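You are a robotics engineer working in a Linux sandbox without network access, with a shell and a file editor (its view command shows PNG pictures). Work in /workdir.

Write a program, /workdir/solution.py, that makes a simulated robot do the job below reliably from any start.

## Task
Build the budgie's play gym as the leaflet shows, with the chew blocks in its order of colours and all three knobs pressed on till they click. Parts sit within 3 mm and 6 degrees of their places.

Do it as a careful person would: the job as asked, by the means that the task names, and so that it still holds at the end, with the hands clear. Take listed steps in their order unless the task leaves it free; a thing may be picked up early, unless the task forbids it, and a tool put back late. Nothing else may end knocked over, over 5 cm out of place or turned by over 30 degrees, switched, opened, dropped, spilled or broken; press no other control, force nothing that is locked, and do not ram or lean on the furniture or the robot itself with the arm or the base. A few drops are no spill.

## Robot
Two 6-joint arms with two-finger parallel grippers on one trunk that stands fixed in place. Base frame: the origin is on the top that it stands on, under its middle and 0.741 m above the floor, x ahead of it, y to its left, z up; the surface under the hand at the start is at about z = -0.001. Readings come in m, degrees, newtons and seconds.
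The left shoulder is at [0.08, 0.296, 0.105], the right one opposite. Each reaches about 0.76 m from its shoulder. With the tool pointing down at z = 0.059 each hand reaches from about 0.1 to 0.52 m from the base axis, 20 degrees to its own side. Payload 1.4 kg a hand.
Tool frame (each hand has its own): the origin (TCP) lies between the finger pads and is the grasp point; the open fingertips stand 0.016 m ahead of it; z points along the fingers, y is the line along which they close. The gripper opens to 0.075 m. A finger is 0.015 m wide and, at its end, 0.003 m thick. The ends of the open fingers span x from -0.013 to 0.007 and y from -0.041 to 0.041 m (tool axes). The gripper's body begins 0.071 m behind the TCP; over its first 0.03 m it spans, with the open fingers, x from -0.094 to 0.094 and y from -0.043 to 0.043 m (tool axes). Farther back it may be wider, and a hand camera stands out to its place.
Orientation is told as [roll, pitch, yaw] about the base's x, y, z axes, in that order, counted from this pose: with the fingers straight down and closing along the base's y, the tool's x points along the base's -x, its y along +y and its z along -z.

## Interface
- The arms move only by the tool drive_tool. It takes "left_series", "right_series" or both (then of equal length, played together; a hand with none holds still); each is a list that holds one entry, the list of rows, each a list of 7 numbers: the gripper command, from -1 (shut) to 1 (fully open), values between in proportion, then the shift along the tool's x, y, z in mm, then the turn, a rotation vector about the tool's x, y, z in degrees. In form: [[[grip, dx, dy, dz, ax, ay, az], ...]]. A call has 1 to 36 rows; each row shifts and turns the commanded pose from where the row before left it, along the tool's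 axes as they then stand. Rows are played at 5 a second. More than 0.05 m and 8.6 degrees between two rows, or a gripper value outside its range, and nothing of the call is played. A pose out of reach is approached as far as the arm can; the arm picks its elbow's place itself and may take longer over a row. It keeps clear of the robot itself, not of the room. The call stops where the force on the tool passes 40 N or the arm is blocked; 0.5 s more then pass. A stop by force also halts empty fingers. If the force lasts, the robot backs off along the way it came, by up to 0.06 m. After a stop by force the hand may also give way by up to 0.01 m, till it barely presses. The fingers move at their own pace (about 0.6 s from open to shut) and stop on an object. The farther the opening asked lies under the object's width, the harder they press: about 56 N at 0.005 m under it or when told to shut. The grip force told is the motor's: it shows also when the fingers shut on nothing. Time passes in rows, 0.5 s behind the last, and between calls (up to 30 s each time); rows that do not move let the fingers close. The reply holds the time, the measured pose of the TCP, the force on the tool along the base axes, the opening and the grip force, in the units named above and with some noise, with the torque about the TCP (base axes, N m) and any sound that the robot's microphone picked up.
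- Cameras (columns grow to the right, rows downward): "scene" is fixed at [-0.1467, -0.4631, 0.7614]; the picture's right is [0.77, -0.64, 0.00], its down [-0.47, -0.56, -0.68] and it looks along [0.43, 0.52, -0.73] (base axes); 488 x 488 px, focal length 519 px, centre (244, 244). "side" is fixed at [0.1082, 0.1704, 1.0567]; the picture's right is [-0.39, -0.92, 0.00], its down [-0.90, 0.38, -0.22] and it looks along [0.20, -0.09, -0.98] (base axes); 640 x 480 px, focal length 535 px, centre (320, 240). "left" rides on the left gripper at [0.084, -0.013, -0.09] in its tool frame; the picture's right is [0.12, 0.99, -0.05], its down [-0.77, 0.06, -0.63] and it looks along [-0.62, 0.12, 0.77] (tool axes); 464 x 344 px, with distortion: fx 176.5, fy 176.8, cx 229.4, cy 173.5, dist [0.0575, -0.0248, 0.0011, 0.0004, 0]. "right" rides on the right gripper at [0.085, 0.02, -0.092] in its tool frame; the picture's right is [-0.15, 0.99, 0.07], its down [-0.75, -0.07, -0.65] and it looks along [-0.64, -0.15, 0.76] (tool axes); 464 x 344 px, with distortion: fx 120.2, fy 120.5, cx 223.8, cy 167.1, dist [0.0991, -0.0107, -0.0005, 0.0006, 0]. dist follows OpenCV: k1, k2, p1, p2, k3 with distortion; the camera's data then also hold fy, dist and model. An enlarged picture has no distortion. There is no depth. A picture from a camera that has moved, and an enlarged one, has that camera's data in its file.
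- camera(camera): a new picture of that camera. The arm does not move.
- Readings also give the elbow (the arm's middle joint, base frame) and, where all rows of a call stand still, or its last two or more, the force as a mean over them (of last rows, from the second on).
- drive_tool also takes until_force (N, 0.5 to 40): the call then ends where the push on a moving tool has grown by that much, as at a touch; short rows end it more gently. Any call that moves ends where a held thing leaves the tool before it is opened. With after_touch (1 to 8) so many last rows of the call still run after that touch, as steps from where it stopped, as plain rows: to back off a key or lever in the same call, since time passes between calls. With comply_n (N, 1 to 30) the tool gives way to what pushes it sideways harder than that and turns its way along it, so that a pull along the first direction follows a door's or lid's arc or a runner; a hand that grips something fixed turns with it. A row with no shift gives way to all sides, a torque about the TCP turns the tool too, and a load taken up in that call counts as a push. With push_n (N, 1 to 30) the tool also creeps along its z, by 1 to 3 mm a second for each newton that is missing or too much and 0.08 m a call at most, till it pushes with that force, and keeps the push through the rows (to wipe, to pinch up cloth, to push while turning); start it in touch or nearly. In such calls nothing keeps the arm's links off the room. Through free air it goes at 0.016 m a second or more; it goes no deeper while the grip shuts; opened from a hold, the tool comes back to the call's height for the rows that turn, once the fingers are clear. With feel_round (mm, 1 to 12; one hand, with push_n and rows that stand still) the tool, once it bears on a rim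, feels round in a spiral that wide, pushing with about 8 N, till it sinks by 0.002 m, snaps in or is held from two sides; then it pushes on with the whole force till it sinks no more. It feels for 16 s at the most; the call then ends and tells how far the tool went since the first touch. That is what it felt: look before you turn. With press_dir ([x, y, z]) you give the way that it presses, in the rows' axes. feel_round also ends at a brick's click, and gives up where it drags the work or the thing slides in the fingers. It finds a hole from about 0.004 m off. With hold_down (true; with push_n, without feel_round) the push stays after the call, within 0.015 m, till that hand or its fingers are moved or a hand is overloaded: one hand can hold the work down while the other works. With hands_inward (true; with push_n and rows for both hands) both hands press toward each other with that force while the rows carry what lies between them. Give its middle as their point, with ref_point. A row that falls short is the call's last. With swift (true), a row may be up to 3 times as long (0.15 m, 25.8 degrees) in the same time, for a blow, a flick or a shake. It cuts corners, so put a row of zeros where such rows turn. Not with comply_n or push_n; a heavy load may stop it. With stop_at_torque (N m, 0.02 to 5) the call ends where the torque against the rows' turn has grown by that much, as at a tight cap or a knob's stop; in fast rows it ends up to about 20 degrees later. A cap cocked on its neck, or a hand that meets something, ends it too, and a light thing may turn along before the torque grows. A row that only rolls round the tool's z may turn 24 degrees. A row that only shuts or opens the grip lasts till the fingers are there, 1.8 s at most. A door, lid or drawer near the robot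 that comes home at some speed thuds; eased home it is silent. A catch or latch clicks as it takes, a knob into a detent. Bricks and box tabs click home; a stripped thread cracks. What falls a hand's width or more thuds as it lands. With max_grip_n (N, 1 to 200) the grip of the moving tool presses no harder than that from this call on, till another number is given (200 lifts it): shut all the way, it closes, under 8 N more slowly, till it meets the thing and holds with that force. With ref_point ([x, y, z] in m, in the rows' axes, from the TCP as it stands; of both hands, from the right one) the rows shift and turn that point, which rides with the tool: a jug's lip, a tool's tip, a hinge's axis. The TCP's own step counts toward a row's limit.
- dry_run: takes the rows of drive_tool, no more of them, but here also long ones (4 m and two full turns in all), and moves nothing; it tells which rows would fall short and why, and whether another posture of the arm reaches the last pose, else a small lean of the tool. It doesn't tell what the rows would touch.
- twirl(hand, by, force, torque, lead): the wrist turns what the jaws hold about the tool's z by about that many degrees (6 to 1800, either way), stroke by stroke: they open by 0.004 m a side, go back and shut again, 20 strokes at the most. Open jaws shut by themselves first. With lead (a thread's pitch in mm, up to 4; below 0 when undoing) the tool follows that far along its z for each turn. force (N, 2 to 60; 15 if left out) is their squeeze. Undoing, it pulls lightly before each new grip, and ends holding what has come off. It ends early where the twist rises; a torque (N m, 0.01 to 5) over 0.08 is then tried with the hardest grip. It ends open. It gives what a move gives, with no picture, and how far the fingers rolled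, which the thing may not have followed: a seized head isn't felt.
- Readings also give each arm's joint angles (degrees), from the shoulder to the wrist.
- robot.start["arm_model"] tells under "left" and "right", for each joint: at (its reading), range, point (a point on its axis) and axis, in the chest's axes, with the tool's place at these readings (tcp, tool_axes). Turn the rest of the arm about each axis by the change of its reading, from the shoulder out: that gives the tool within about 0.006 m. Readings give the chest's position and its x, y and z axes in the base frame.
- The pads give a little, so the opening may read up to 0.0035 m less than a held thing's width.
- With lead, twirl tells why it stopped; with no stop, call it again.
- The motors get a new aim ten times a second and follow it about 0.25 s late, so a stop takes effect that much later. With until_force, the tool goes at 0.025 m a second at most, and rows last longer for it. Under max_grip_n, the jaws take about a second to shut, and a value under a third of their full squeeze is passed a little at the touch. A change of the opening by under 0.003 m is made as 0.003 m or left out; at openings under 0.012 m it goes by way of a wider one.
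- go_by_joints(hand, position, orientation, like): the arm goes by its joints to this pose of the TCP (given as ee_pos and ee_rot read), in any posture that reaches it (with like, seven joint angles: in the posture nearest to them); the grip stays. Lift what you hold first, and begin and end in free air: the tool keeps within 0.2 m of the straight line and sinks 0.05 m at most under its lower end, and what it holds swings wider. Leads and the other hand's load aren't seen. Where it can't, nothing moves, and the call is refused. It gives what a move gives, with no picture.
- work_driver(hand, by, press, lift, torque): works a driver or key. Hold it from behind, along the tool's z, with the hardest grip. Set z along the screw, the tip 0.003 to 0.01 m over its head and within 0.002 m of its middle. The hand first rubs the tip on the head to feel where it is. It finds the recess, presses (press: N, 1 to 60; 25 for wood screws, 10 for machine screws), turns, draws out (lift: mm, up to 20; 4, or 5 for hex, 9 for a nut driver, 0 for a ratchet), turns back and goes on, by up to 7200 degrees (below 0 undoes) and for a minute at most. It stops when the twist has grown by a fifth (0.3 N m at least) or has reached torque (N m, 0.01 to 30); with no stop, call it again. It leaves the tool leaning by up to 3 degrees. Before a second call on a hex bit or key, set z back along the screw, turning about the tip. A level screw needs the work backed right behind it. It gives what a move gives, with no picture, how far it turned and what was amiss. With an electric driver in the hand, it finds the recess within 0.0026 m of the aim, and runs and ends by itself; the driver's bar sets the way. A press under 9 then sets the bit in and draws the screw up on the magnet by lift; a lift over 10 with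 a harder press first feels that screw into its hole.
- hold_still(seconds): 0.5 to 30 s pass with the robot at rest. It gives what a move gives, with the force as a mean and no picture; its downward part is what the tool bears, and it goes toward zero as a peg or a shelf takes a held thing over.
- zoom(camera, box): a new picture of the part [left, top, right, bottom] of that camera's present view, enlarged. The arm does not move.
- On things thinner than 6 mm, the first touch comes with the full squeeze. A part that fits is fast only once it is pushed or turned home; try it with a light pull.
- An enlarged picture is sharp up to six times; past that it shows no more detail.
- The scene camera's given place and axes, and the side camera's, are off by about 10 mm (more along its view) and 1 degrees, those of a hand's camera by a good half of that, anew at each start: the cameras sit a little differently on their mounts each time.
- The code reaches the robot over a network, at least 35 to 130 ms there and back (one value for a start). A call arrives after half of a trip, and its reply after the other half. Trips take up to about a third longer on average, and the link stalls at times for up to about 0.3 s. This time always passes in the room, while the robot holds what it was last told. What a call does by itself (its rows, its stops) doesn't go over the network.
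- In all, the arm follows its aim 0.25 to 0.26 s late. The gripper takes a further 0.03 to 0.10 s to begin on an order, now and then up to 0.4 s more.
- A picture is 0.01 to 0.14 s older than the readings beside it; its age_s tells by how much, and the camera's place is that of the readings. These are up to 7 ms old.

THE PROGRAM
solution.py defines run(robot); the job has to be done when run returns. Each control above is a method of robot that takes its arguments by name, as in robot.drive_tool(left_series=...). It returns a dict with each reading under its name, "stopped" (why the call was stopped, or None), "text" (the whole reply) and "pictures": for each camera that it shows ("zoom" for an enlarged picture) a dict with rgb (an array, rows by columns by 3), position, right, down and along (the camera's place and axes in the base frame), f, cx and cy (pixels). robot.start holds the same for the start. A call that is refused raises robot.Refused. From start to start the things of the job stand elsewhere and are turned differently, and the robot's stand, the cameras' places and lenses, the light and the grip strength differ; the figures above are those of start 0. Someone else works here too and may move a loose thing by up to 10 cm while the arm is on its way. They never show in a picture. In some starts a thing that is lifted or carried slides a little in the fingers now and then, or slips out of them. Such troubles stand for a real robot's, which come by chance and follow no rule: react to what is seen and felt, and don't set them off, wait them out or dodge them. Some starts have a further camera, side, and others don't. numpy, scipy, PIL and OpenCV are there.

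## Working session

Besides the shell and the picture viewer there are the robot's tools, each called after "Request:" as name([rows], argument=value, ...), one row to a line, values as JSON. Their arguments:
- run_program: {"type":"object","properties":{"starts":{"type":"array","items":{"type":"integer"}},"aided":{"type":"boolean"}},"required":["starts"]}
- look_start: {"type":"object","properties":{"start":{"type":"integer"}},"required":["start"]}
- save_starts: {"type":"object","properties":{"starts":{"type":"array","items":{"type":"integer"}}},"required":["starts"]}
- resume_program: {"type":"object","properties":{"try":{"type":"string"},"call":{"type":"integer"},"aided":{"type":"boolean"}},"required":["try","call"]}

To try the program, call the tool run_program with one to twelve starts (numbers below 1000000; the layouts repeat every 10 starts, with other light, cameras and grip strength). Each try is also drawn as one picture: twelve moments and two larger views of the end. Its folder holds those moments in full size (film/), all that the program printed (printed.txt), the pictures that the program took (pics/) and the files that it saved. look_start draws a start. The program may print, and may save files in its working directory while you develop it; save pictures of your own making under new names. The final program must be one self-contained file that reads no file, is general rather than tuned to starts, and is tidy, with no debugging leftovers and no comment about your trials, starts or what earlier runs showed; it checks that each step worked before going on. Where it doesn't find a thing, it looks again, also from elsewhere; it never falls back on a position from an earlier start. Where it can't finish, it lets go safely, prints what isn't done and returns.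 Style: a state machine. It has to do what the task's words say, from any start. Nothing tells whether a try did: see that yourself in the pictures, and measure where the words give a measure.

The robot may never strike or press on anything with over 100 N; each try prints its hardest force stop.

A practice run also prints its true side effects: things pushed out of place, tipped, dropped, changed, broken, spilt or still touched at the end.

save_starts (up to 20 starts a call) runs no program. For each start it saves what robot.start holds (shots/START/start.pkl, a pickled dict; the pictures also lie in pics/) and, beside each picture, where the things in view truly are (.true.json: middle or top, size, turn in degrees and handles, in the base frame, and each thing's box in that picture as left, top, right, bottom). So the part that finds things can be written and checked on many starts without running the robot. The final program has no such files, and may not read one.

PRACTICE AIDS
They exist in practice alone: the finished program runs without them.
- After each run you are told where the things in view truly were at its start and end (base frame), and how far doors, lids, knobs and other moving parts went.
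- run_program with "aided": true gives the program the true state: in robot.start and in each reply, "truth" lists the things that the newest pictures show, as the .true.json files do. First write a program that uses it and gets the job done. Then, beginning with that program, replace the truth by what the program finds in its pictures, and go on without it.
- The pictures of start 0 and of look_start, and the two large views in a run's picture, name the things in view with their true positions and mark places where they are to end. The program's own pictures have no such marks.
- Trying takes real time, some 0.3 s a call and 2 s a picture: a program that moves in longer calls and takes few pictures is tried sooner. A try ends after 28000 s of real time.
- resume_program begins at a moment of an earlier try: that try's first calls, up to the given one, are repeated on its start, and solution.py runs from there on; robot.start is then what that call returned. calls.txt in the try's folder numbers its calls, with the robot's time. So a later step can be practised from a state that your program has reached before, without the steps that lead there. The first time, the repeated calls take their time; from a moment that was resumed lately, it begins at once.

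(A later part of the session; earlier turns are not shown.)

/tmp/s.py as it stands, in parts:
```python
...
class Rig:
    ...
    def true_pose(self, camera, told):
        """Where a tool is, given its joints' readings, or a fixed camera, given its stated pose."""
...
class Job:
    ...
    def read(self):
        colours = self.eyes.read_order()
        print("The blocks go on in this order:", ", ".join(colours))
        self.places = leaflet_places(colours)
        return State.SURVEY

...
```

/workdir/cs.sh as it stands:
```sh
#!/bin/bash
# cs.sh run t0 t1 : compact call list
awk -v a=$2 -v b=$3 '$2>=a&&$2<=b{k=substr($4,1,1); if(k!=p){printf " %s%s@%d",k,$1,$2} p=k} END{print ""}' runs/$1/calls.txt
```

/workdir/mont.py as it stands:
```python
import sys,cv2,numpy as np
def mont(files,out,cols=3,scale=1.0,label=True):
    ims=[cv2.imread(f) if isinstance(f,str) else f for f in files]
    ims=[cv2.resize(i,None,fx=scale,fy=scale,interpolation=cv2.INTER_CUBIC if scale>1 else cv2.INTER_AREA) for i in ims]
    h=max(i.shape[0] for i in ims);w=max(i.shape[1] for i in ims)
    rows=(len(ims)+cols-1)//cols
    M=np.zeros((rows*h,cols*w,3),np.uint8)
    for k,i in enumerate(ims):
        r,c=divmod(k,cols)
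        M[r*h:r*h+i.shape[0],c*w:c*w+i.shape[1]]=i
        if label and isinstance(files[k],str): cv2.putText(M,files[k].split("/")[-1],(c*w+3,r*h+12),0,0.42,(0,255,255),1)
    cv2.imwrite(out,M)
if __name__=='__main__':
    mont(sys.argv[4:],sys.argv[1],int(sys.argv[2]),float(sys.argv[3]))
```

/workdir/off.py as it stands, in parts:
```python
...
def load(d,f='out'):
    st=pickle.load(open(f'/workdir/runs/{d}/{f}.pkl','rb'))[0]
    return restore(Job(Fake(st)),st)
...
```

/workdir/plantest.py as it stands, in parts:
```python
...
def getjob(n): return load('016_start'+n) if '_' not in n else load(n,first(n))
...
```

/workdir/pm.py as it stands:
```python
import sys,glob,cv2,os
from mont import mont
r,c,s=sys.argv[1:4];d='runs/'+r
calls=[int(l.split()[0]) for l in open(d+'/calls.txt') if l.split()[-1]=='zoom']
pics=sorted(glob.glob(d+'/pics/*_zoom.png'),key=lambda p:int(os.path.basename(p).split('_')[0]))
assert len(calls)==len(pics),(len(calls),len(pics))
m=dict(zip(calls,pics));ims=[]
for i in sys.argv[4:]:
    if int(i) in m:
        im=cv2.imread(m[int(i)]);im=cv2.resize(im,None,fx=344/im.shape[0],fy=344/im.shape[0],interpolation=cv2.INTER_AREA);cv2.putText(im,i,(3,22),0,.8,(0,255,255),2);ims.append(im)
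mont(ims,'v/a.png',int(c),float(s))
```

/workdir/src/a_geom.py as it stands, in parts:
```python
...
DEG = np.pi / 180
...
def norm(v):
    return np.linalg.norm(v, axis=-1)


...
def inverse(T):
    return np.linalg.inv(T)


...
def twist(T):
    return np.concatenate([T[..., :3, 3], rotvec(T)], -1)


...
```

View /workdir/runs/043_start204/film.png

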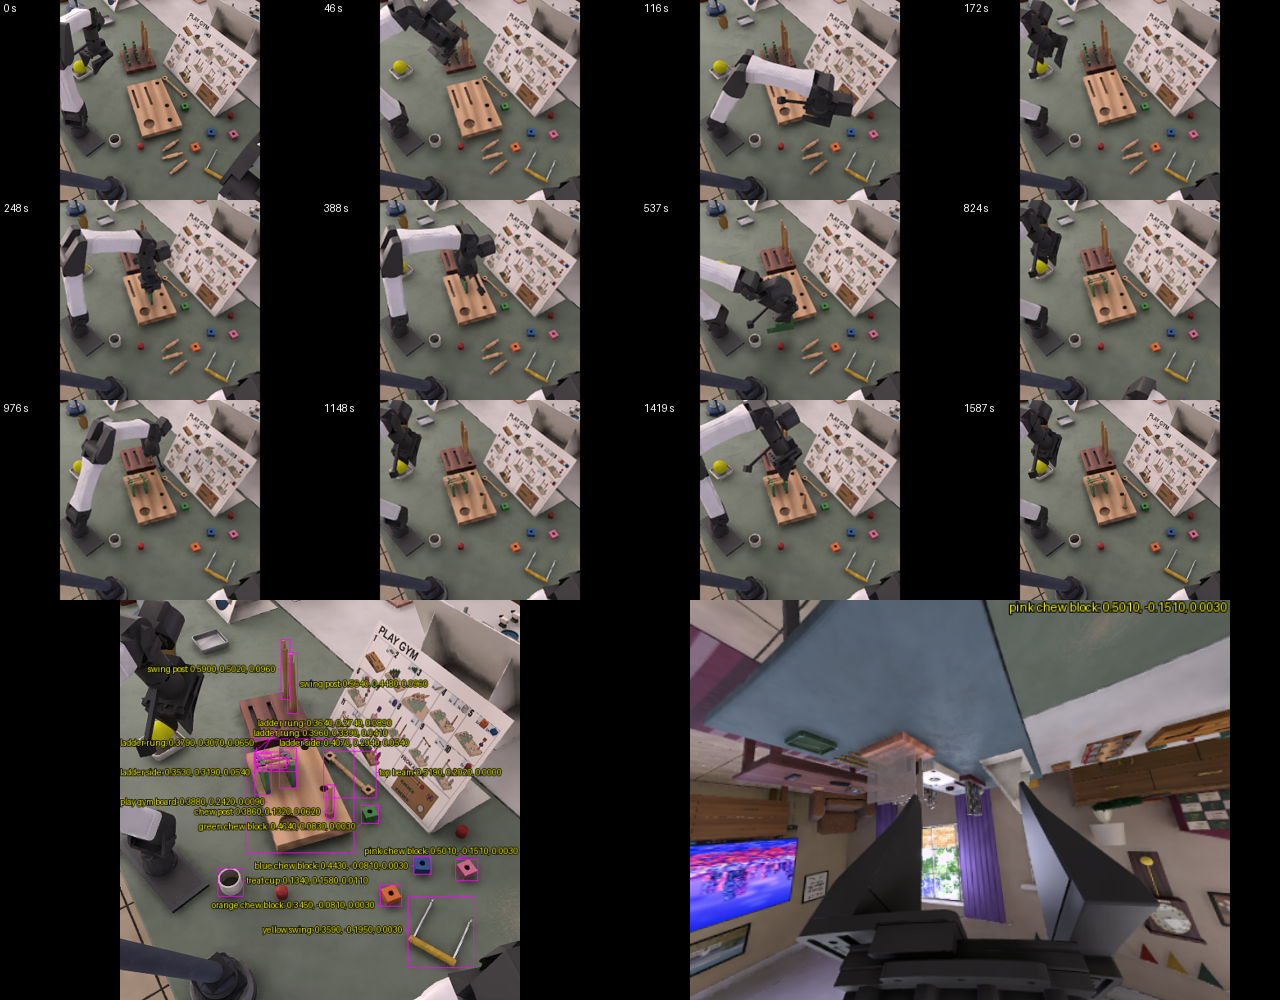

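```bash
cd /workdir && cat > stands.py <<'E'
import json,glob,collections,sys
R=collections.defaultdict(list)
for d in glob.glob('shots/*'):
    n=int(d.split('/')[1])
    for f in glob.glob(d+'/pics/*.true.json'):
        j=json.load(open(f));j=j['things'] if isinstance(j,dict) and 'things' in j else j
        b=[t for t in j if t['name']=='play gym board']
        if b: R[n%10,tuple(round(x,2) for x in b[0]['centre'][:2]),b[0]['yaw']].append(n);break
for k in sorted(R): print(k,len(R[k]),sorted(R[k])[:4])
E
python3 stands.py; cat src/d_rig.py; ./cs.sh 043_start204 90 230
```

```text
(0, (0.3, 0.16), -174.0) 5 [0, 10, 120, 130]
(1, (0.39, -0.23), -69.0) 5 [1, 11, 121, 131]
(2, (0.25, 0.05), -121.0) 5 [2, 12, 122, 132]
(3, (0.35, 0.09), -106.0) 5 [3, 13, 123, 133]
(4, (0.36, 0.18), -116.0) 5 [4, 14, 124, 134]
(5, (0.22, 0.11), 168.0) 15 [5, 15, 125, 135]
(6, (0.33, -0.19), -96.0) 5 [6, 16, 126, 136]
(7, (0.34, 0.09), -103.0) 5 [7, 17, 127, 137]
(8, (0.38, 0.13), -109.0) 6 [8, 18, 128, 138]
(9, (0.25, -0.12), -173.0) 6 [9, 19, 129, 139]


# ---------------------------------------------------------------- calibration

FIXED_CAMERAS = ("scene", "side")
ARM_ERRORS = np.r_[spread(3, 0.4), spread(1.5, 0.3), np.full(6, 2 * DEG), np.array([0.1, 0.1, 0.1, 1, 1.5, 1]) * DEG,
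                   np.array([0.1, 0.1, 0.1, 0.3, 0.5, 0.3]) * DEG]


class Rig:
    """The errors of the arms' readings and of the cameras' places, the table's height and the kit's size,
    as far as sightings of the board tell them."""

    SPREADS = {"left": ARM_ERRORS, "right": ARM_ERRORS, "scene": spread([10, 10, 20], 1), "side": spread([10, 10, 20], 1),
               "stand": [DEG, DEG], "scale": [0.05], "board": [1, 1, 0.008, 10]}

    def __init__(self):
        self.known = {name: np.zeros(len(values)) for name, values in self.SPREADS.items()}
        self.sightings = {}

    @property
    def scale(self):
        return 1 + self.known["scale"][0]

    @property
    def table(self):
        return self.known["board"][2] - 0.003

    @property
    def board(self):
        x, y, _, yaw = self.known["board"]
        return pose((x, y, self.table), yaw * Z)

    def true_pose(self, camera, told):
        """Where a tool is, given its joints' readings, or a fixed camera, given its stated pose."""
        errors = self.known[camera].reshape(-1, 6)
        if camera in FIXED_CAMERAS:
            return told @ pose(*errors.reshape(2, 3))
        foot, tool, zero, bend, play = errors
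        load = weight_torques(camera, told)
        joints = told + zero + bend * load + play * np.tanh(load / 0.03)
        stand = pose(foot[:3], foot[3:] + np.r_[self.known["stand"], 0])
        return stand @ tool_pose(camera, joints) @ pose(tool[:3], tool[3:])

    def readings(self, hand, q, rounds=3):
        """What the joints read when they truly stand at q."""
        told = q
        for _ in range(rounds):
            told = told + wrap(q - joints_for(hand, self.true_pose(hand, told)))
        return told

    def add(self, camera, told, frame, board, covariance, scale, eye):
        """Notes that a board of that scale lay at `board` as seen from the tool or fixed camera at `frame`,
        whose lens sits at `eye`, and fits all errors anew."""
        if not self.sightings:
            self.known["board"] = np.r_[board[:2, 3], 0, np.arctan2(board[1, 0], board[0, 0])]
        seen = inverse(frame) @ board
        weight = inverse(np.linalg.cholesky(covariance + leeway(0.5, 0.12) ** 2))
        self.sightings.setdefault(camera, []).append((told, seen, weight, scale, eye))
        self.solve()

    def solve(self):
        spreads = np.concatenate(list(self.SPREADS.values()))
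        cuts = np.cumsum([len(values) for values in self.SPREADS.values()])[:-1]
        stacks = {camera: [np.array(column) for column in zip(*rows)] for camera, rows in self.sightings.items()}

        def misses(x):
            self.known = dict(zip(self.SPREADS, np.split(x * spreads, cuts)))
            parts = [x]
            for camera, (told, seen, weight, scale, eye) in stacks.items():
                seen = seen.copy()
                seen[:, :3, 3] = eye + (seen[:, :3, 3] - eye) * (self.scale / scale)[:, None]
                miss = twist(seen @ inverse(self.board) @ self.true_pose(camera, told))
                miss = np.einsum("nij,nj->ni", weight, miss)
                parts.append((miss / (1 + (miss ** 2).sum(1, keepdims=True) / 25) ** 0.3).ravel())
            return np.concatenate(parts)

        start = np.concatenate(list(self.known.values())) / spreads
        misses(least_squares(misses, start, x_scale="jac", max_nfev=4).x)
 d52@92 z53@92 d54@100 z55@100 d63@107 z64@107 d65@111 z66@111 d67@116 z68@116 d69@121 z70@121 d71@125 z72@125 d73@129 z74@129 d75@134 z76@134 d78@139 z79@139 d80@143 z81@143 d82@149 z83@149 d84@151 z85@151 d86@155 z87@155 d88@161 z89@161 d90@165 z92@168 d93@171 z95@174 d96@176 z97@176 d114@183 z115@183 d116@187 z118@190 d120@192 z121@192 d123@195 z124@195 d126@197 z131@202 d132@211 z134@212 d138@214 z140@215 d143@217 z145@218 d147@220 z152@227 d154@229
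```

```bash
cd /workdir && cat src/h_eyes.py
```

```text
# ---------------------------------------------------------------- finding things

CUBE = corners((-1, 1), (-1, 1), (-1, 1))
FOUND = 0.62  # the share of its outline that a thing must show
STEEP = 0.48  # the sine of the flattest line of sight along which a part is looked for
FOUND_BY_NAME = {"board": 0.76, "rack": 0.4, "leaflet": 0.7}
# Where each of the two steps with blocks shows its lower and its upper block on the page: in its list and in its picture.
PRINTED_BLOCKS = ((((191, 260), (185.5, 225.5)), ((163.5, 260), (185.5, 238))),
                  (((-132.5, 172), (-138, 140.5)), ((-160, 172), (-138, 152.5))))


def within_reach(points):
    return (points[..., 0] > -0.06) & (np.hypot(points[..., 0] - 0.06, np.abs(points[..., 1]) - 0.3) < 0.7)


class Eyes:
    def __init__(self, robot, world):
        self.robot, self.world, self.rig, self.arms = robot, world, world.rig, world.arms
        self.lenses = robot.start["pictures"]
        self.fixed = [camera for camera in FIXED_CAMERAS if camera in self.lenses]
        self.frames = {camera: Frame(None) for camera in self.lenses}
        self.palettes = {camera: palette_of(picture) for camera, picture in self.lenses.items()}
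        self.rack_known, self.page_size = False, 1.0

    def fixed_pose(self, camera):
        return self.rig.true_pose(camera, camera_pose(self.lenses[camera]))

    def raw_pixels(self, camera, seen):
        """Where points, given in a camera's frame, lie in its plain picture, from 0 to 1."""
        lens = self.lenses[camera]
        flat = seen[..., :2] / np.maximum(seen[..., 2:], norm(seen[..., :2])[..., None] / 2.2)
        k1, k2 = lens.get("dist", (0, 0))[:2]
        square = (flat ** 2).sum(-1, keepdims=True)
        return (flat * np.maximum(1 + k1 * square + k2 * square ** 2, 0.85) * lens["f"] + [lens["cx"], lens["cy"]]) / lens["rgb"].shape[1::-1]

    def snap(self, camera, points=None, pad=0.0):
        """A new picture, enlarged to the points with so much room around them."""
        frame, arm, size = self.frames[camera], self.arms.get(camera), self.lenses[camera]["rgb"].shape[1::-1]
        frame.T, mount = (arm.T, arm.mount) if arm else (self.fixed_pose(camera), UPRIGHT)
        middle, half = np.full(2, 0.5), 0.5
        if points is not None:
            around = (np.reshape(points, (-1, 1, 3)) + pad * unit(CUBE)).reshape(-1, 3)
            pixels = np.clip(self.raw_pixels(camera, apply(inverse(frame.T @ mount), around)), 0, 1)
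            half = max(np.ptp(pixels, axis=0).max() / 2, 1 / 12)
            middle = np.clip((pixels.min(0) + pixels.max(0)) / 2, half, 1 - half)
        box = np.rint(np.r_[(middle - half) * size, (middle + half) * size]).astype(int)
        picture = self.robot.zoom(camera=camera, box=box.tolist())["pictures"]["zoom"]
        if arm:
            arm.reading = joints_for(camera, camera_pose(picture) @ inverse(arm.told_mount))
            frame.T = arm.T
        blockers = [body for other in self.arms.values() for body in (other.gripper(other.T) if other is arm else other.bodies())]
        return View(picture, self.palettes[camera], frame, mount, blockers + FIXTURES)

    def sighting_poses(self, arm, points, normal=Z, count=1500):
        """Free postures of an arm, and how well its camera would see each point of a surface from each."""
        low, high = np.array([[-100, -45, 55, 30, -35, -80], [100, 45, 150, 84, 35, 80]]) * DEG
        q = CHANCE.uniform(low, high, (8 * count, 6))
        T = tool_pose(arm.hand, q)
        q = q[(T[:, 2, 2] < -0.7) & (T[:, 2, 3] > 0.09) & (T[:, 2, 3] < 0.32) & (T[:, 0, 3] > 0.03) & (np.abs(T[:, 1, 3]) < 0.5)][:count]
        cameras = tool_pose(arm.hand, q) @ arm.mount
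        seen = apply(inverse(cameras), points)
        shown = (np.abs(self.raw_pixels(arm.hand, seen) - 0.5) < 0.44).all(-1) & (seen[..., 1] < 0.02 * seen[..., 2])
        sight = shown * np.minimum(0.36 / norm(seen), 1) ** 2 * np.clip(unit(cameras[:, None, :3, 3] - points) @ normal / 0.65, 0, 1) ** 2
        useful = np.argsort(-sight.sum(1))[:count // 2]
        gaps, heights = self.world.gaps(arm, q[useful], arm.width, self.world.surroundings(arm), True)
        free = useful[(gaps > 0.035) & (heights > 0.08)]
        return q[free], sight[free]

    def face(self, points, weights=None, normal=Z):
        """Takes a hand's camera to where it sees most of the points, and returns that camera."""
        weights, offers = np.ones(len(points)) if weights is None else weights, []
        for arm in [arm for arm in self.arms.values() if not arm.held]:
            postures, sight = self.sighting_poses(arm, points, normal)
            ease = 1 / (1 + 0.3 * norm((postures - arm.q) * JOINT_REACH))
            for i in np.argsort(-sight @ weights * ease)[:60:5]:
                eye = (tool_pose(arm.hand, postures[i]) @ arm.mount)[:3, 3]
                hidden = hidden_by(self.world.standing() + FIXTURES, eye, points + 0.01 * unit(eye - points))
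                offers.append((sight[i] * ~hidden @ weights * ease[i], arm, postures[i]))
        if not offers:
            raise Setback("no hand's camera can get a view")
        _, arm, q = max(offers, key=lambda offer: offer[0])
        self.world.go(arm, q)
        return arm.hand

    def spots(self, view, thing, on_board):
        """Places where the picture shows a patch of the thing's colour and size that nothing known accounts for."""
        mask, eye, board = view.mask(thing.colour or "wood").copy(), view.T[:3, 3], self.world.board
        rows, columns = mask.nonzero()
        height = apply(thing.kind.rests[0], thing.kind.anchor)[2]
        ground = view.on_level(np.c_[columns, rows], self.rig.table + min(height, 0.02))
        known = self.world.standing([thing] if thing.colour in ("wood", "rack", None) else [thing, board])
        taken = ~within_reach(ground) | (ground[:, 0] < (0.3 if thing is self.world.leaflet else -1))
        taken[~taken] = hidden_by(known + view.blockers, eye, ground[~taken], extra=5 * MM)
        mask[rows[taken], columns[taken]] = 0
        _, _, stats, middles = cv2.connectedComponentsWithStats(cv2.morphologyEx(mask, cv2.MORPH_CLOSE, np.ones((3, 3), np.uint8)))
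        areas, places = stats[1:, cv2.CC_STAT_AREA], view.on_level(middles[1:], self.rig.table + height)
        sizes = np.log(areas * (apply(inverse(view.T), places)[:, 2] / view.f) ** 2 * (unit(places - eye) @ view.T[:3, 2]) / thing.kind.patch)
        likely = (sizes > -1.9) & (sizes < 1.3) & (areas > 8) & (unit(eye - places)[:, 2] > STEEP * (thing in self.world.parts))
        for i in [i for i in np.argsort(np.abs(sizes)) if likely[i]][:6]:
            raised = view.on_level(middles[1 + i], self.rig.table + board.shape.high[2] + height) - height * Z
            if on_board and board.shape.distance(apply(inverse(board.T), raised)) < 4 * MM:
                yield raised
            yield places[i] - height * Z

    def proof_needed(self, thing, others):
        """The share of its outline that a thing must show to count as found at its pose."""
        twins = [other for other in others if (other.name, other.colour) == (thing.name, thing.colour)]
        if any(norm(twin.middle - thing.middle) < 0.016 for twin in twins) or thing in self.world.parts and clearance(thing.middle, others) < 0:
            return 1
        misses = sum(norm(point - thing.middle) < 0.03 for point in thing.missed_at)
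        return FOUND_BY_NAME.get(thing.name, FOUND + 0.07 * min(misses, 2))

    def identify(self, camera, thing, spot, rests):
        """Fits the thing in every turn near a spot. It stays in the best, if that is good enough."""
        view = self.snap(camera, spot, norm(thing.kind.mark.points - thing.kind.anchor).max() + 0.03)
        ray, unsure = unit(spot - view.T[:3, 3]), 1 if self.rig.sightings else 8
        yaws = [-0.5, -0.25, 0, 0.25, 0.5] if thing is self.world.leaflet else np.arange(12) * 30 * DEG
        others, best = self.world.standing(), (-1, None)
        mark = Body("mark", thing.kind.mark, UPRIGHT, thing.colour or "wood")
        for rest in rests:
            level = inverse(rest) @ pose(apply(rest, thing.kind.anchor))
            sway = (unsure ** 0.5 / 2,) * 2
            wide, close = leeway(np.r_[1, 1, 0] * (2 + 130 * mark.shape.radius), (*sway, 11), level), leeway(3, (*sway, 3), level)
            turned = [pose(spot, yaw * Z) @ rest for yaw in yaws]
            for starts in (turned[:6], turned[-6:], None):
                if starts is None:
                    middle = apply(best[1], thing.shape.middle)
                    starts = [pose(middle, np.pi * Z) @ shifted(best[1], -middle)]
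                search([(view, mark)], mark, starts, wide / (1 if len(starts) > 1 else 3), others, depth=3 * unsure * MM * ray)
                close[:3, 2] = 4 * unsure * MM * ray @ mark.T[:3, :3]
                share = Fit([(view, mark)], [Link(mark, close)], others).share(mark) * min(outline(view, mark, others).shown / 0.65, 1)
                best = max(best, (share, mark.T), key=lambda entry: entry[0])
                if best[0] > 0.85:
                    break
        thing.T = best[1]
        if best[0] <= self.proof_needed(thing, others):
            thing.T = None
        if thing.T is not None and thing is self.world.rack:
            self.take_in_rack(self.snap(camera, [thing.middle, thing.middle + 0.1 * Z], 0.14))
        elif thing.T is not None and thing is self.world.leaflet:
            self.take_in_leaflet(self.snap(camera, thing.box))
        self.world.put(thing, thing.T)
        return thing.T is not None

    def take_in_leaflet(self, view):
        """Finds the sheet's size, and makes sure that it stands where one of its pictures was found."""
        leaflet, others, eye, best = self.world.leaflet, self.world.standing(), view.T[:3, 3], (0.6, None, 1.0)
        found, room = levelled(leaflet.T, self.rig.table), leeway((2, 2, 1), (0.3, 0.3, 3), pose(leaflet.kind.anchor))
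        ray = apply(leaflet.T, leaflet.kind.anchor) - eye
        for size in np.arange(0.9, 1.11, 0.02) if -unit(ray) @ (found @ PAGE)[:3, 2] > 0.35 else ():
            leaflet.shape, anchor = Shape(leaflet_pieces(), size), apply(found, size * leaflet.kind.anchor)
            on_ray = eye + ray * (anchor[2] - eye[2]) / ray[2]
            search([(view, leaflet)], leaflet, [shifted(found, on_ray - anchor)], room, others, 200)
            share = Fit([(view, leaflet)], [Link(leaflet, 2 * room)], others, (0.2, 0.1, 0)).share(leaflet)
            best = max(best, (share, leaflet.T, size), key=lambda entry: entry[0])
        _, leaflet.T, self.page_size = best
        leaflet.shape = Shape(leaflet_pieces(), self.page_size)

    def read_step(self, places):
        """How well each pair of colours, lower by upper, matches the four blocks printed in one step of the leaflet."""
        leaflet, (u, v) = self.world.leaflet, np.rint(np.mean(places, (0, 1))) - 45
        page = apply(leaflet.T, apply(PAGE, corners(u + np.arange(91), v + np.arange(91), [0])) * self.page_size * MM).reshape(91, 91, 3)
        view = self.snap(self.face(page[15::30, 15::30].reshape(-1, 3), normal=(leaflet.T @ PAGE)[:3, 2]), page[::90, ::90])
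        masks = np.array([cv2.blur(sample(view.mask(colour), view.project(page)).astype(float), (9, 9)) for colour in BLOCK_COLOURS])
        lower, upper = (np.prod([masks[:, i - 20:i + 21, j - 20:j + 21] + 0.05 for i, j in np.rint(np.subtract(pair, (u, v))).astype(int)], 0)
                        for pair in places)
        return (lower[:, None] * upper).max((2, 3)) ** 0.25

    def read_order(self):
        """The blocks' colours from the bottom up."""
        orders, scores = np.array(list(itertools.permutations(range(4)))), 0
        for _ in range(5):
            first, second = (self.read_step(places) for places in PRINTED_BLOCKS)
            scores += first[orders[:, 0], orders[:, 1]] + second[orders[:, 2], orders[:, 3]]
            log('READ',np.sort(first.ravel())[-2:],np.sort(second.ravel())[-2:],np.sort(scores)[-2:])
            if np.diff(np.sort(scores))[-1] > 0.18:
                return [BLOCK_COLOURS[i] for i in orders[scores.argmax()]]
        raise Setback("the leaflet's order of colours could not be read")

    def scan(self, camera, wanted, thorough=False):
        """Looks for the wanted things in one camera's present view, and returns that view."""
        view, absent = self.snap(camera), set()
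        for thing in wanted:
            if thing.T is None and (thing.name, thing.colour) not in absent:
                spots = self.spots(view, thing, thorough and thing in self.world.parts)
                if not any(self.identify(camera, thing, spot, thing.kind.rests[:None if thorough else 1]) for spot in spots):
                    absent.add((thing.name, thing.colour))
        return view

    def find(self, wanted, near=None, thorough=False, looks=12):
        """Looks with the fixed cameras, then with the hands' from ever new places, till all wanted things are found."""
        grid = corners(np.arange(0, 0.75, 0.05), np.arange(-0.8, 0.7, 0.05), [self.rig.table + 0.02])
        grid = grid[within_reach(grid)]
        hope = np.exp(-norm(grid - 0.3 * X) / 0.8) + (0 if near is None else 20 * np.exp(-(norm(grid - near) / 0.12) ** 2))
        fixed = [camera for camera in self.fixed if camera in self.rig.sightings or not self.rig.sightings]
        bystanders = [self.world.ball] if self.rig.sightings else []
        for look in range(-len(fixed), looks):
            if all(thing.T is not None for thing in wanted):
                break
            view = self.scan(fixed[look] if look < 0 else self.face(grid, hope), wanted + bystanders, thorough or look > 5)
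            eye = view.T[:3, 3]
            plain = (unit(eye - grid)[:, 2] > STEEP + 0.04) & ~hidden_by(view.blockers + self.world.standing(), eye, grid, extra=0.012)
            hope *= np.where(view.inside(view.project(grid), 15), np.where(plain, 0.07, np.clip(1.6 * norm(eye - grid), 0.4, 1)), 1)
        return all(thing.T is not None for thing in wanted)

    def take_in_rack(self, view):
        """Finds which way round the rack stands and, the first time, which post is in which of its holes."""
        world, rack = self.world, self.world.rack
        loads = [{part: part.seat.mean for part in world.riders(rack)}]
        if not self.rack_known:
            sides, tall, short = world.named("ladder side"), world.named("swing post"), world.named("chew post")
            seats = [pose(np.multiply(place, world.scale * MM)) for place in RACK_SLOTS + RACK_HOLES]
            loads = [dict(zip(sides + tall[:hole] + short + tall[hole:], seats)) for hole in range(3)]
        best = (FOUND, None, {})
        for rack.T, load in itertools.product(rack.T @ turns(Z, 4), loads):
            for part, seat in load.items():
                part.T = rack.T @ seat
            links = [Link(rack, leeway(4, (0.5, 0.5, 2)))] + [Link(part, leeway((0.8, 0.8, 0.3), 0.4), rack) for part in load]
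            fit = Fit([(view, body) for body in (rack, *load)], links, world.standing(), (1.5, 0.5, 0))
            shares = [fit.share(body) for body in (rack, *load)]
            best = max(best, (0.7 * np.mean(shares) + 0.3 * min(shares), rack.T, load), key=lambda entry: entry[0])
        for part in loads[0]:
            part.T = None
        for part, seat in best[2].items():
            part.stall = Link(part, leeway((1.5, 1.5, 0.5), 1), rack, seat)
            part.base, part.seat, self.rack_known = rack, part.stall, True
        world.put(rack, best[1])

    def choose_rest(self, arm):
        """Picks the resting posture in which an arm hides least of the gym from the fixed cameras."""
        board, q = self.world.board, np.array([posture(arm.hand, *rest) for rest in RESTS])
        points = apply(board.T, corners((-0.1, 0, 0.1), (-0.07, 0, 0.07), (0.03, 0.12)))
        hidden = [np.mean([hidden_by(arm.bodies(rest), self.fixed_pose(camera)[:3, 3], points) for camera in self.fixed]) for rest in q]
        cramped = self.world.gaps(arm, q, WIDE_OPEN, self.world.obstacles())[0] < 0.035
        self.world.rest[arm.hand] = q[np.argmin(hidden + 2 * cramped + 0.01 * np.arange(len(q)))]

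    def calibrate_mount(self, arm):
        """Finds where the camera sits on the hand from how it sees the fingers."""
        camera, pairs = Frame(arm.told_mount), []
        for opening in (0.016, 0.04, WIDE_OPEN):
            arm.grip(opening)
            reach = arm.width / 2 + 0.025
            view = self.snap(arm.hand, apply(arm.T, corners((-0.03, 0.015), (-reach, reach), (-0.035, 0.03))))
            view.frame, view.mount, view.blockers = camera, UPRIGHT, arm.gripper(UPRIGHT)
            pairs += [(view, finger) for finger in view.blockers[:2]]
        search(pairs, camera, [camera.T], leeway(6, 0))
        fit = Fit(pairs, [Link(camera, leeway(30, 0.5), mean=arm.told_mount)], stages=(0.06, 0.03, 0.015, 0.005, 0))
        good = np.mean([fit.share(finger) for _, finger in pairs]) > FOUND
        arm.mount = camera.T if good else arm.mount
        return good

    def sight_board(self, camera):
        """Measures the board from where a camera now is, for the calibration."""
        board, arm = self.world.board, self.arms.get(camera)
        expected, view = board.T, self.snap(camera, board.box, 0.02 if camera in self.rig.sightings else 0.06)
        swings = [UPRIGHT, *(pose(turn=T[:3, 0] * 5 * DEG) for T in turns(Z, 6) if arm and camera not in self.rig.sightings)]
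        starts = view.T @ np.array(swings) @ inverse(view.mount)
        search([(view, board)], view.frame, starts, leeway((8, 8, 14), (1.7, 1.7, 3) if arm else 1.2, view.mount), self.world.standing(), 1000)
        if arm:
            view.blockers += arm.gripper(view.frame.T)
        fit = Fit([(view, board)], [Link(board, leeway(30, 10))], self.world.standing(), (0.2, 0.1, 0.05, 0.02, 0))
        good = fit.share(board) > FOUND_BY_NAME["board"] and fit.doubt(board, board.shape.middle) < (2 if arm else 4) * MM
        if good:
            told = arm.reading if arm else camera_pose(self.lenses[camera])
            self.rig.add(camera, told, view.frame.T, board.T, fit.covariance, self.world.scale, view.mount[:3, 3])
        board.T = expected
        for thing in self.world.standing() if good else ():
            thing.T = self.rig.board @ inverse(expected) @ thing.T

    def calibrate_arm(self, arm, count):
        """Sights the board from postures that differ as much as they can."""
        board = self.world.board
        postures, sight = self.sighting_poses(arm, (board.box[1::2] + board.middle) / 2, count=3000)
        postures = postures[np.argsort(-sight.sum(1))[:max(len(postures) // 3, 20)]]
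        visited = [told for told, *_ in self.rig.sightings.get(arm.hand, [])] + [arm.q]
        chosen = []
        for _ in range(count):
            chosen.append(postures[norm(postures[:, None] - np.array(visited + chosen)).min(1).argmax()])
        while chosen:
            self.world.go(arm, chosen.pop(norm((np.array(chosen) - arm.q) * JOINT_REACH).argmin()))
            self.sight_board(arm.hand)
```

```bash
cd /workdir && rm -f v/a.png; python3 - <<'E'
import cv2,json
from mont import mont
D=['runs/043_start205','runs/044_start205','shots/205']
for d in D:
    j=json.load(open(d+'/pics/000_scene.json'));k=json.load(open(d+'/pics/000_left.json'));print(d,j['position'],j['f'],k['position'],k['f'])
mont([cv2.resize(cv2.imread(d+'/pics/000_scene.png'),(400,400)) for d in (D[0],D[2])],'v/a.png',2,1)
E
tail -n 3 runs/043_start205/calls.txt; ls -la --time-style=full-iso runs/043_start20*/pics/000_scene.png runs/043_start20*/film.png | awk '{print $7,$9}' | sort | cut -c1-8,19-
```

```text
runs/043_start205 [-0.1279, 0.3535, 0.6844] 561.9 [0.3162, 0.2759, 0.2015] 190.9
runs/044_start205 [-0.0865, -0.2412, 0.8581] 461.8 [0.2092, 0.4177, 0.204] 190.9
shots/205 [-0.0865, -0.2412, 0.8581] 461.8 [0.2092, 0.4177, 0.204] 190.9
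1198 1610.0 s drive_tool
1199 1611.3 s drive_tool
1200 1615.2 s drive_tool
00:00:00 runs/043_start200/film.png
00:00:00 runs/043_start200/pics/000_scene.png
00:00:00 runs/043_start201/film.png
00:00:00 runs/043_start201/pics/000_scene.png
00:00:00 runs/043_start202/film.png
00:00:00 runs/043_start202/pics/000_scene.png
00:00:00 runs/043_start203/film.png
00:00:00 runs/043_start203/pics/000_scene.png
00:00:00 runs/043_start204/film.png
00:00:00 runs/043_start204/pics/000_scene.png
00:00:00 runs/043_start205/film.png
00:00:00 runs/043_start205/pics/000_scene.png
00:00:00 runs/043_start206/film.png
00:00:00 runs/043_start206/pics/000_scene.png
00:00:00 runs/043_start207/film.png
00:00:00 runs/043_start207/pics/000_scene.png
00:00:00 runs/043_start208/film.png
00:00:00 runs/043_start208/pics/000_scene.png
00:00:00 runs/043_start209/film.png
00:00:00 runs/043_start209/pics/000_scene.png
```

View /workdir/v/a.png

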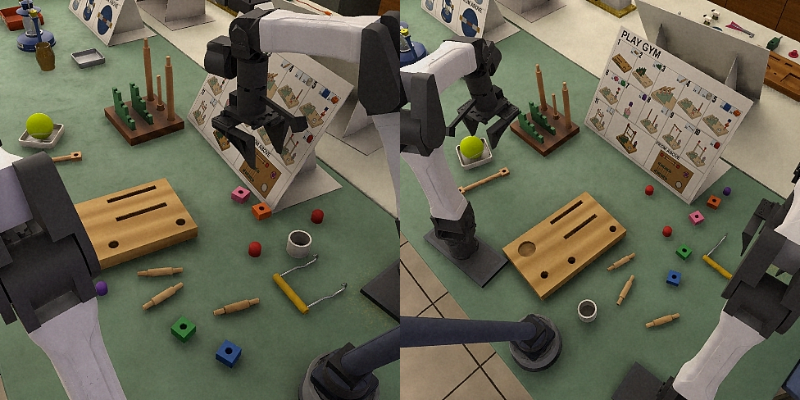

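```bash
cd /workdir && sed -n '/^class World/,/def gaps/p' src/g_space.py; grep -n "FIXTURES =" -A3 src/*.py | cut -c1-200; rm -f v/a.png; python3 pm.py 043_start204 5 0.42 79 81 83 85 87 89 114 115 117 118 120 121 123 124; ./cs.sh 043_start204 230 330
```

```text
class World:
    def __init__(self, rig, arms):
        self.rig, self.arms = rig, arms
        self.things = [Thing(name, colour) for name, colour in THINGS]
        self.board, self.rack, self.leaflet, self.ball, *self.parts = self.things
        self.rest = {hand: posture(hand, *RESTS[0]) for hand in HANDS}
        self.rescale()

    def rescale(self):
        """Gives the things the kit's size as now known."""
        kinds, self.scale = kit(self.rig.scale), self.rig.scale
        for thing in self.things:
            if thing is not self.leaflet or thing.T is None:
                thing.kind, thing.shape = kinds[thing.name], kinds[thing.name].shape

    def on(self, base, *place):
        """The pose at a place on the board or rack, given in the kit's nominal millimetres."""
        return base.T @ pose(np.multiply(place, self.scale * MM))

    def named(self, name):
        return [part for part in self.parts if part.name == name]

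    def riders(self, base):
        return [part for part in self.parts if part.base is base]

    def put(self, thing, T):
        """Gives a thing a new pose, or None if it is lost, and takes along all that it carries."""
        thing.T = T
        for part in self.parts:
            if part.seat and part.seat.parent is thing:
                self.put(part, None if T is None else T @ part.seat.mean)

    def standing(self, but=()):
        """The things that are found and not in a hand."""
        away = [*but, *(arm.held for arm in self.arms.values())]
        return [thing for thing in self.things if thing.T is not None and thing not in away]

    def other(self, arm):
        return next(other for other in self.arms.values() if other is not arm)

    def obstacles(self, but=()):
        return self.standing(but) + FIXTURES + (UNSEEN if self.rack.T is None or self.leaflet.T is None else [])

    def surroundings(self, arm, but=()):
        """The obstacles for an arm while the other one rests."""
        return self.obstacles(but) + self.other(arm).bodies(self.rest[self.other(arm).hand])

    def gaps(self, arm, q, width, obstacles, laden=False):
src/g_space.py:7:FIXTURES = [Body("pole", POLE, UPRIGHT, margin=3 * MM)] + [Body("foot", ARM_FOOT, pose(ARM_BASE[hand])) for hand in HANDS]
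src/g_space.py-8-JOINT_REACH = np.array([0.35, 0.35, 0.3, 0.22, 0.18, 0.1])
src/g_space.py-9-RESTS = [(bearing, *reach) for bearing in (30, 50, 70) for reach in ((0.18, 0.3, 42), (0.18, 0.22, 25), (0.28, 0.24, 25))]
src/g_space.py-10-
 d155@230 z157@231 d159@233 z161@234 d163@235 z164@235 d166@237 z169@239 d171@241 z176@248 d178@249 z183@256 d185@258 z190@271 d194@274 z195@274 d199@278 z200@278 d203@283 z205@290 d209@291 z210@292 d212@293 z215@295 d218@296 z223@300 d225@301 z230@305 d232@307 z236@310 d238@311 z244@320 d246@321 z251@325 d254@326 z256@327 d259@329
```

View /workdir/v/a.png

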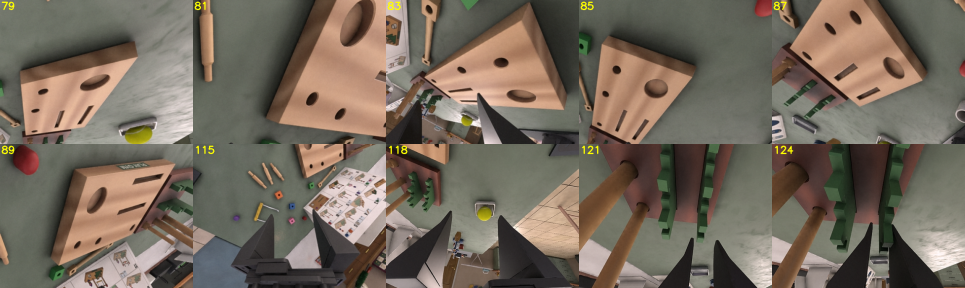

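```bash
cd /workdir && cat > cal1.py <<'E'
exec(open('plantest.py').read().split("if __name__")[0])
for d in sorted(glob.glob('runs/0[34][257]_start*')):
    n=d.split('/')[1]
    if not glob.glob(d+'/ck*.pkl') or n<'035': continue
    r=getjob(n).rig;o=[]
    for camera,rows in r.sightings.items():
        told,seen,weight,scale,eye=[np.array(c) for c in zip(*rows)]
        seen[:, :3, 3] = eye + (seen[:, :3, 3] - eye) * (r.scale / scale)[:, None]
        miss = twist(inverse(r.board) @ r.true_pose(camera, told)@seen)
        o.append('%s%d %.0f/%.1f'%(camera[:2],len(rows),norm(miss[:,:2]).max()*1e3,abs(miss[:,5]).max()/DEG))
    print(n[-3:],*o,end=' | ')
E
python3 cal1.py; echo; grep -n "UNSEEN =" -B1 -A2 src/g_space.py | cut -c1-220; sed -n '/^def search/,/^$/p' src/c_vision.py; grep -n "def levelled" -A4 src/*.py | cut -c1-170; sed -n '/def park/,/^$/p' src/g_space.py
```

```text
160 sc4 0/0.0 le12 2/0.3 ri12 2/0.4 | 161 sc4 0/0.0 le9 2/0.2 ri12 2/0.3 | 162 sc4 0/0.0 si4 0/0.0 le12 1/0.3 ri12 2/0.3 | 163 le12 2/0.3 sc3 0/0.0 ri12 2/0.3 | 164 sc4 0/0.0 le12 2/0.3 ri12 2/0.2 | 165 sc4 0/0.0 si4 1/0.0 le12 2/0.4 ri12 2/0.5 | 166 sc4 0/0.0 le12 2/0.4 ri12 2/0.3 | 167 le12 1/0.3 ri12 2/0.4 sc2 0/0.0 | 168 sc4 0/0.0 si4 0/0.0 le12 1/0.4 ri12 2/0.4 | 169 le12 2/0.3 ri12 1/0.4 | 170 le12 2/0.4 ri12 2/0.3 sc2 0/0.0 | 171 sc4 1/0.0 si4 1/0.0 le12 3/0.4 ri12 2/0.3 | 172 sc4 0/0.0 le12 2/0.3 ri12 2/0.3 | 173 le12 2/0.3 ri12 3/0.2 sc2 0/0.0 | 174 sc4 0/0.0 si4 1/0.0 le12 2/0.4 ri12 2/0.3 | 175 sc4 0/0.0 le12 2/0.2 ri12 2/0.5 | 176 sc4 0/0.0 le12 3/0.4 ri12 2/0.3 | 177 sc4 0/0.0 si4 0/0.0 le12 2/0.2 ri12 3/0.4 | 178 sc4 2/0.1 le12 1/0.3 ri12 2/0.2 | 179 sc4 1/0.0 le12 2/0.3 ri12 2/0.3 | 188 sc4 0/0.0 le12 2/0.4 ri12 2/0.3 | 189 sc4 0/0.0 si4 0/0.0 le12 3/0.2 ri12 2/0.2 | 190 sc4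 0/0.0 le12 2/0.3 ri12 3/0.4 | 191 sc4 0/0.0 le12 2/0.2 ri12 2/0.2 | 192 sc4 0/0.0 si4 0/0.0 le12 1/0.4 ri12 2/0.3 | 193 sc4 0/0.1 le12 1/0.3 ri12 2/0.2 | 194 sc4 0/0.0 le12 1/0.3 ri12 2/0.3 | 195 sc4 0/0.0 si4 1/0.0 le12 2/0.4 ri12 2/0.3 | 196 sc4 0/0.0 le12 2/0.3 ri12 2/0.3 | 197 sc4 0/0.0 le12 2/0.3 ri12 3/0.4 | 198 sc4 0/0.0 si4 0/0.0 le12 1/0.3 ri12 2/0.2 | 199 le12 3/0.4 ri12 2/0.4 | 
4-
5:UNSEEN = [Body("unseen", Shape([box_piece((x, 1000), (-1000, 1000), (-50, z))]), UPRIGHT)
6-          for x, z in ((-100, 70), (290, 115), (370, 215), (500, 290))]
7-FIXTURES = [Body("pole", POLE, UPRIGHT, margin=3 * MM)] + [Body("foot", ARM_FOOT, pose(ARM_BASE[hand])) for hand in HANDS]
def search(pairs, frame, starts, room, others=(), count=500, depth=np.zeros(3)):
    """Tries many poses of a frame around the starts and leaves it at the best. They spread by the leeway `room`
    and along the base frame's vector `depth`. Unless it is the camera's frame, the bodies move along with it."""

src/a_geom.py:109:def levelled(T, z):
src/a_geom.py-110-    return pose((*T[:2, 3], z), np.arctan2(T[1, 0], T[0, 0]) * Z)
src/a_geom.py-111-
src/a_geom.py-112-
src/a_geom.py-113-def offset(T, goal, point=np.zeros(3)):
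    def park(self, arm):
        self.travel(arm, self.rest[arm.hand])
```

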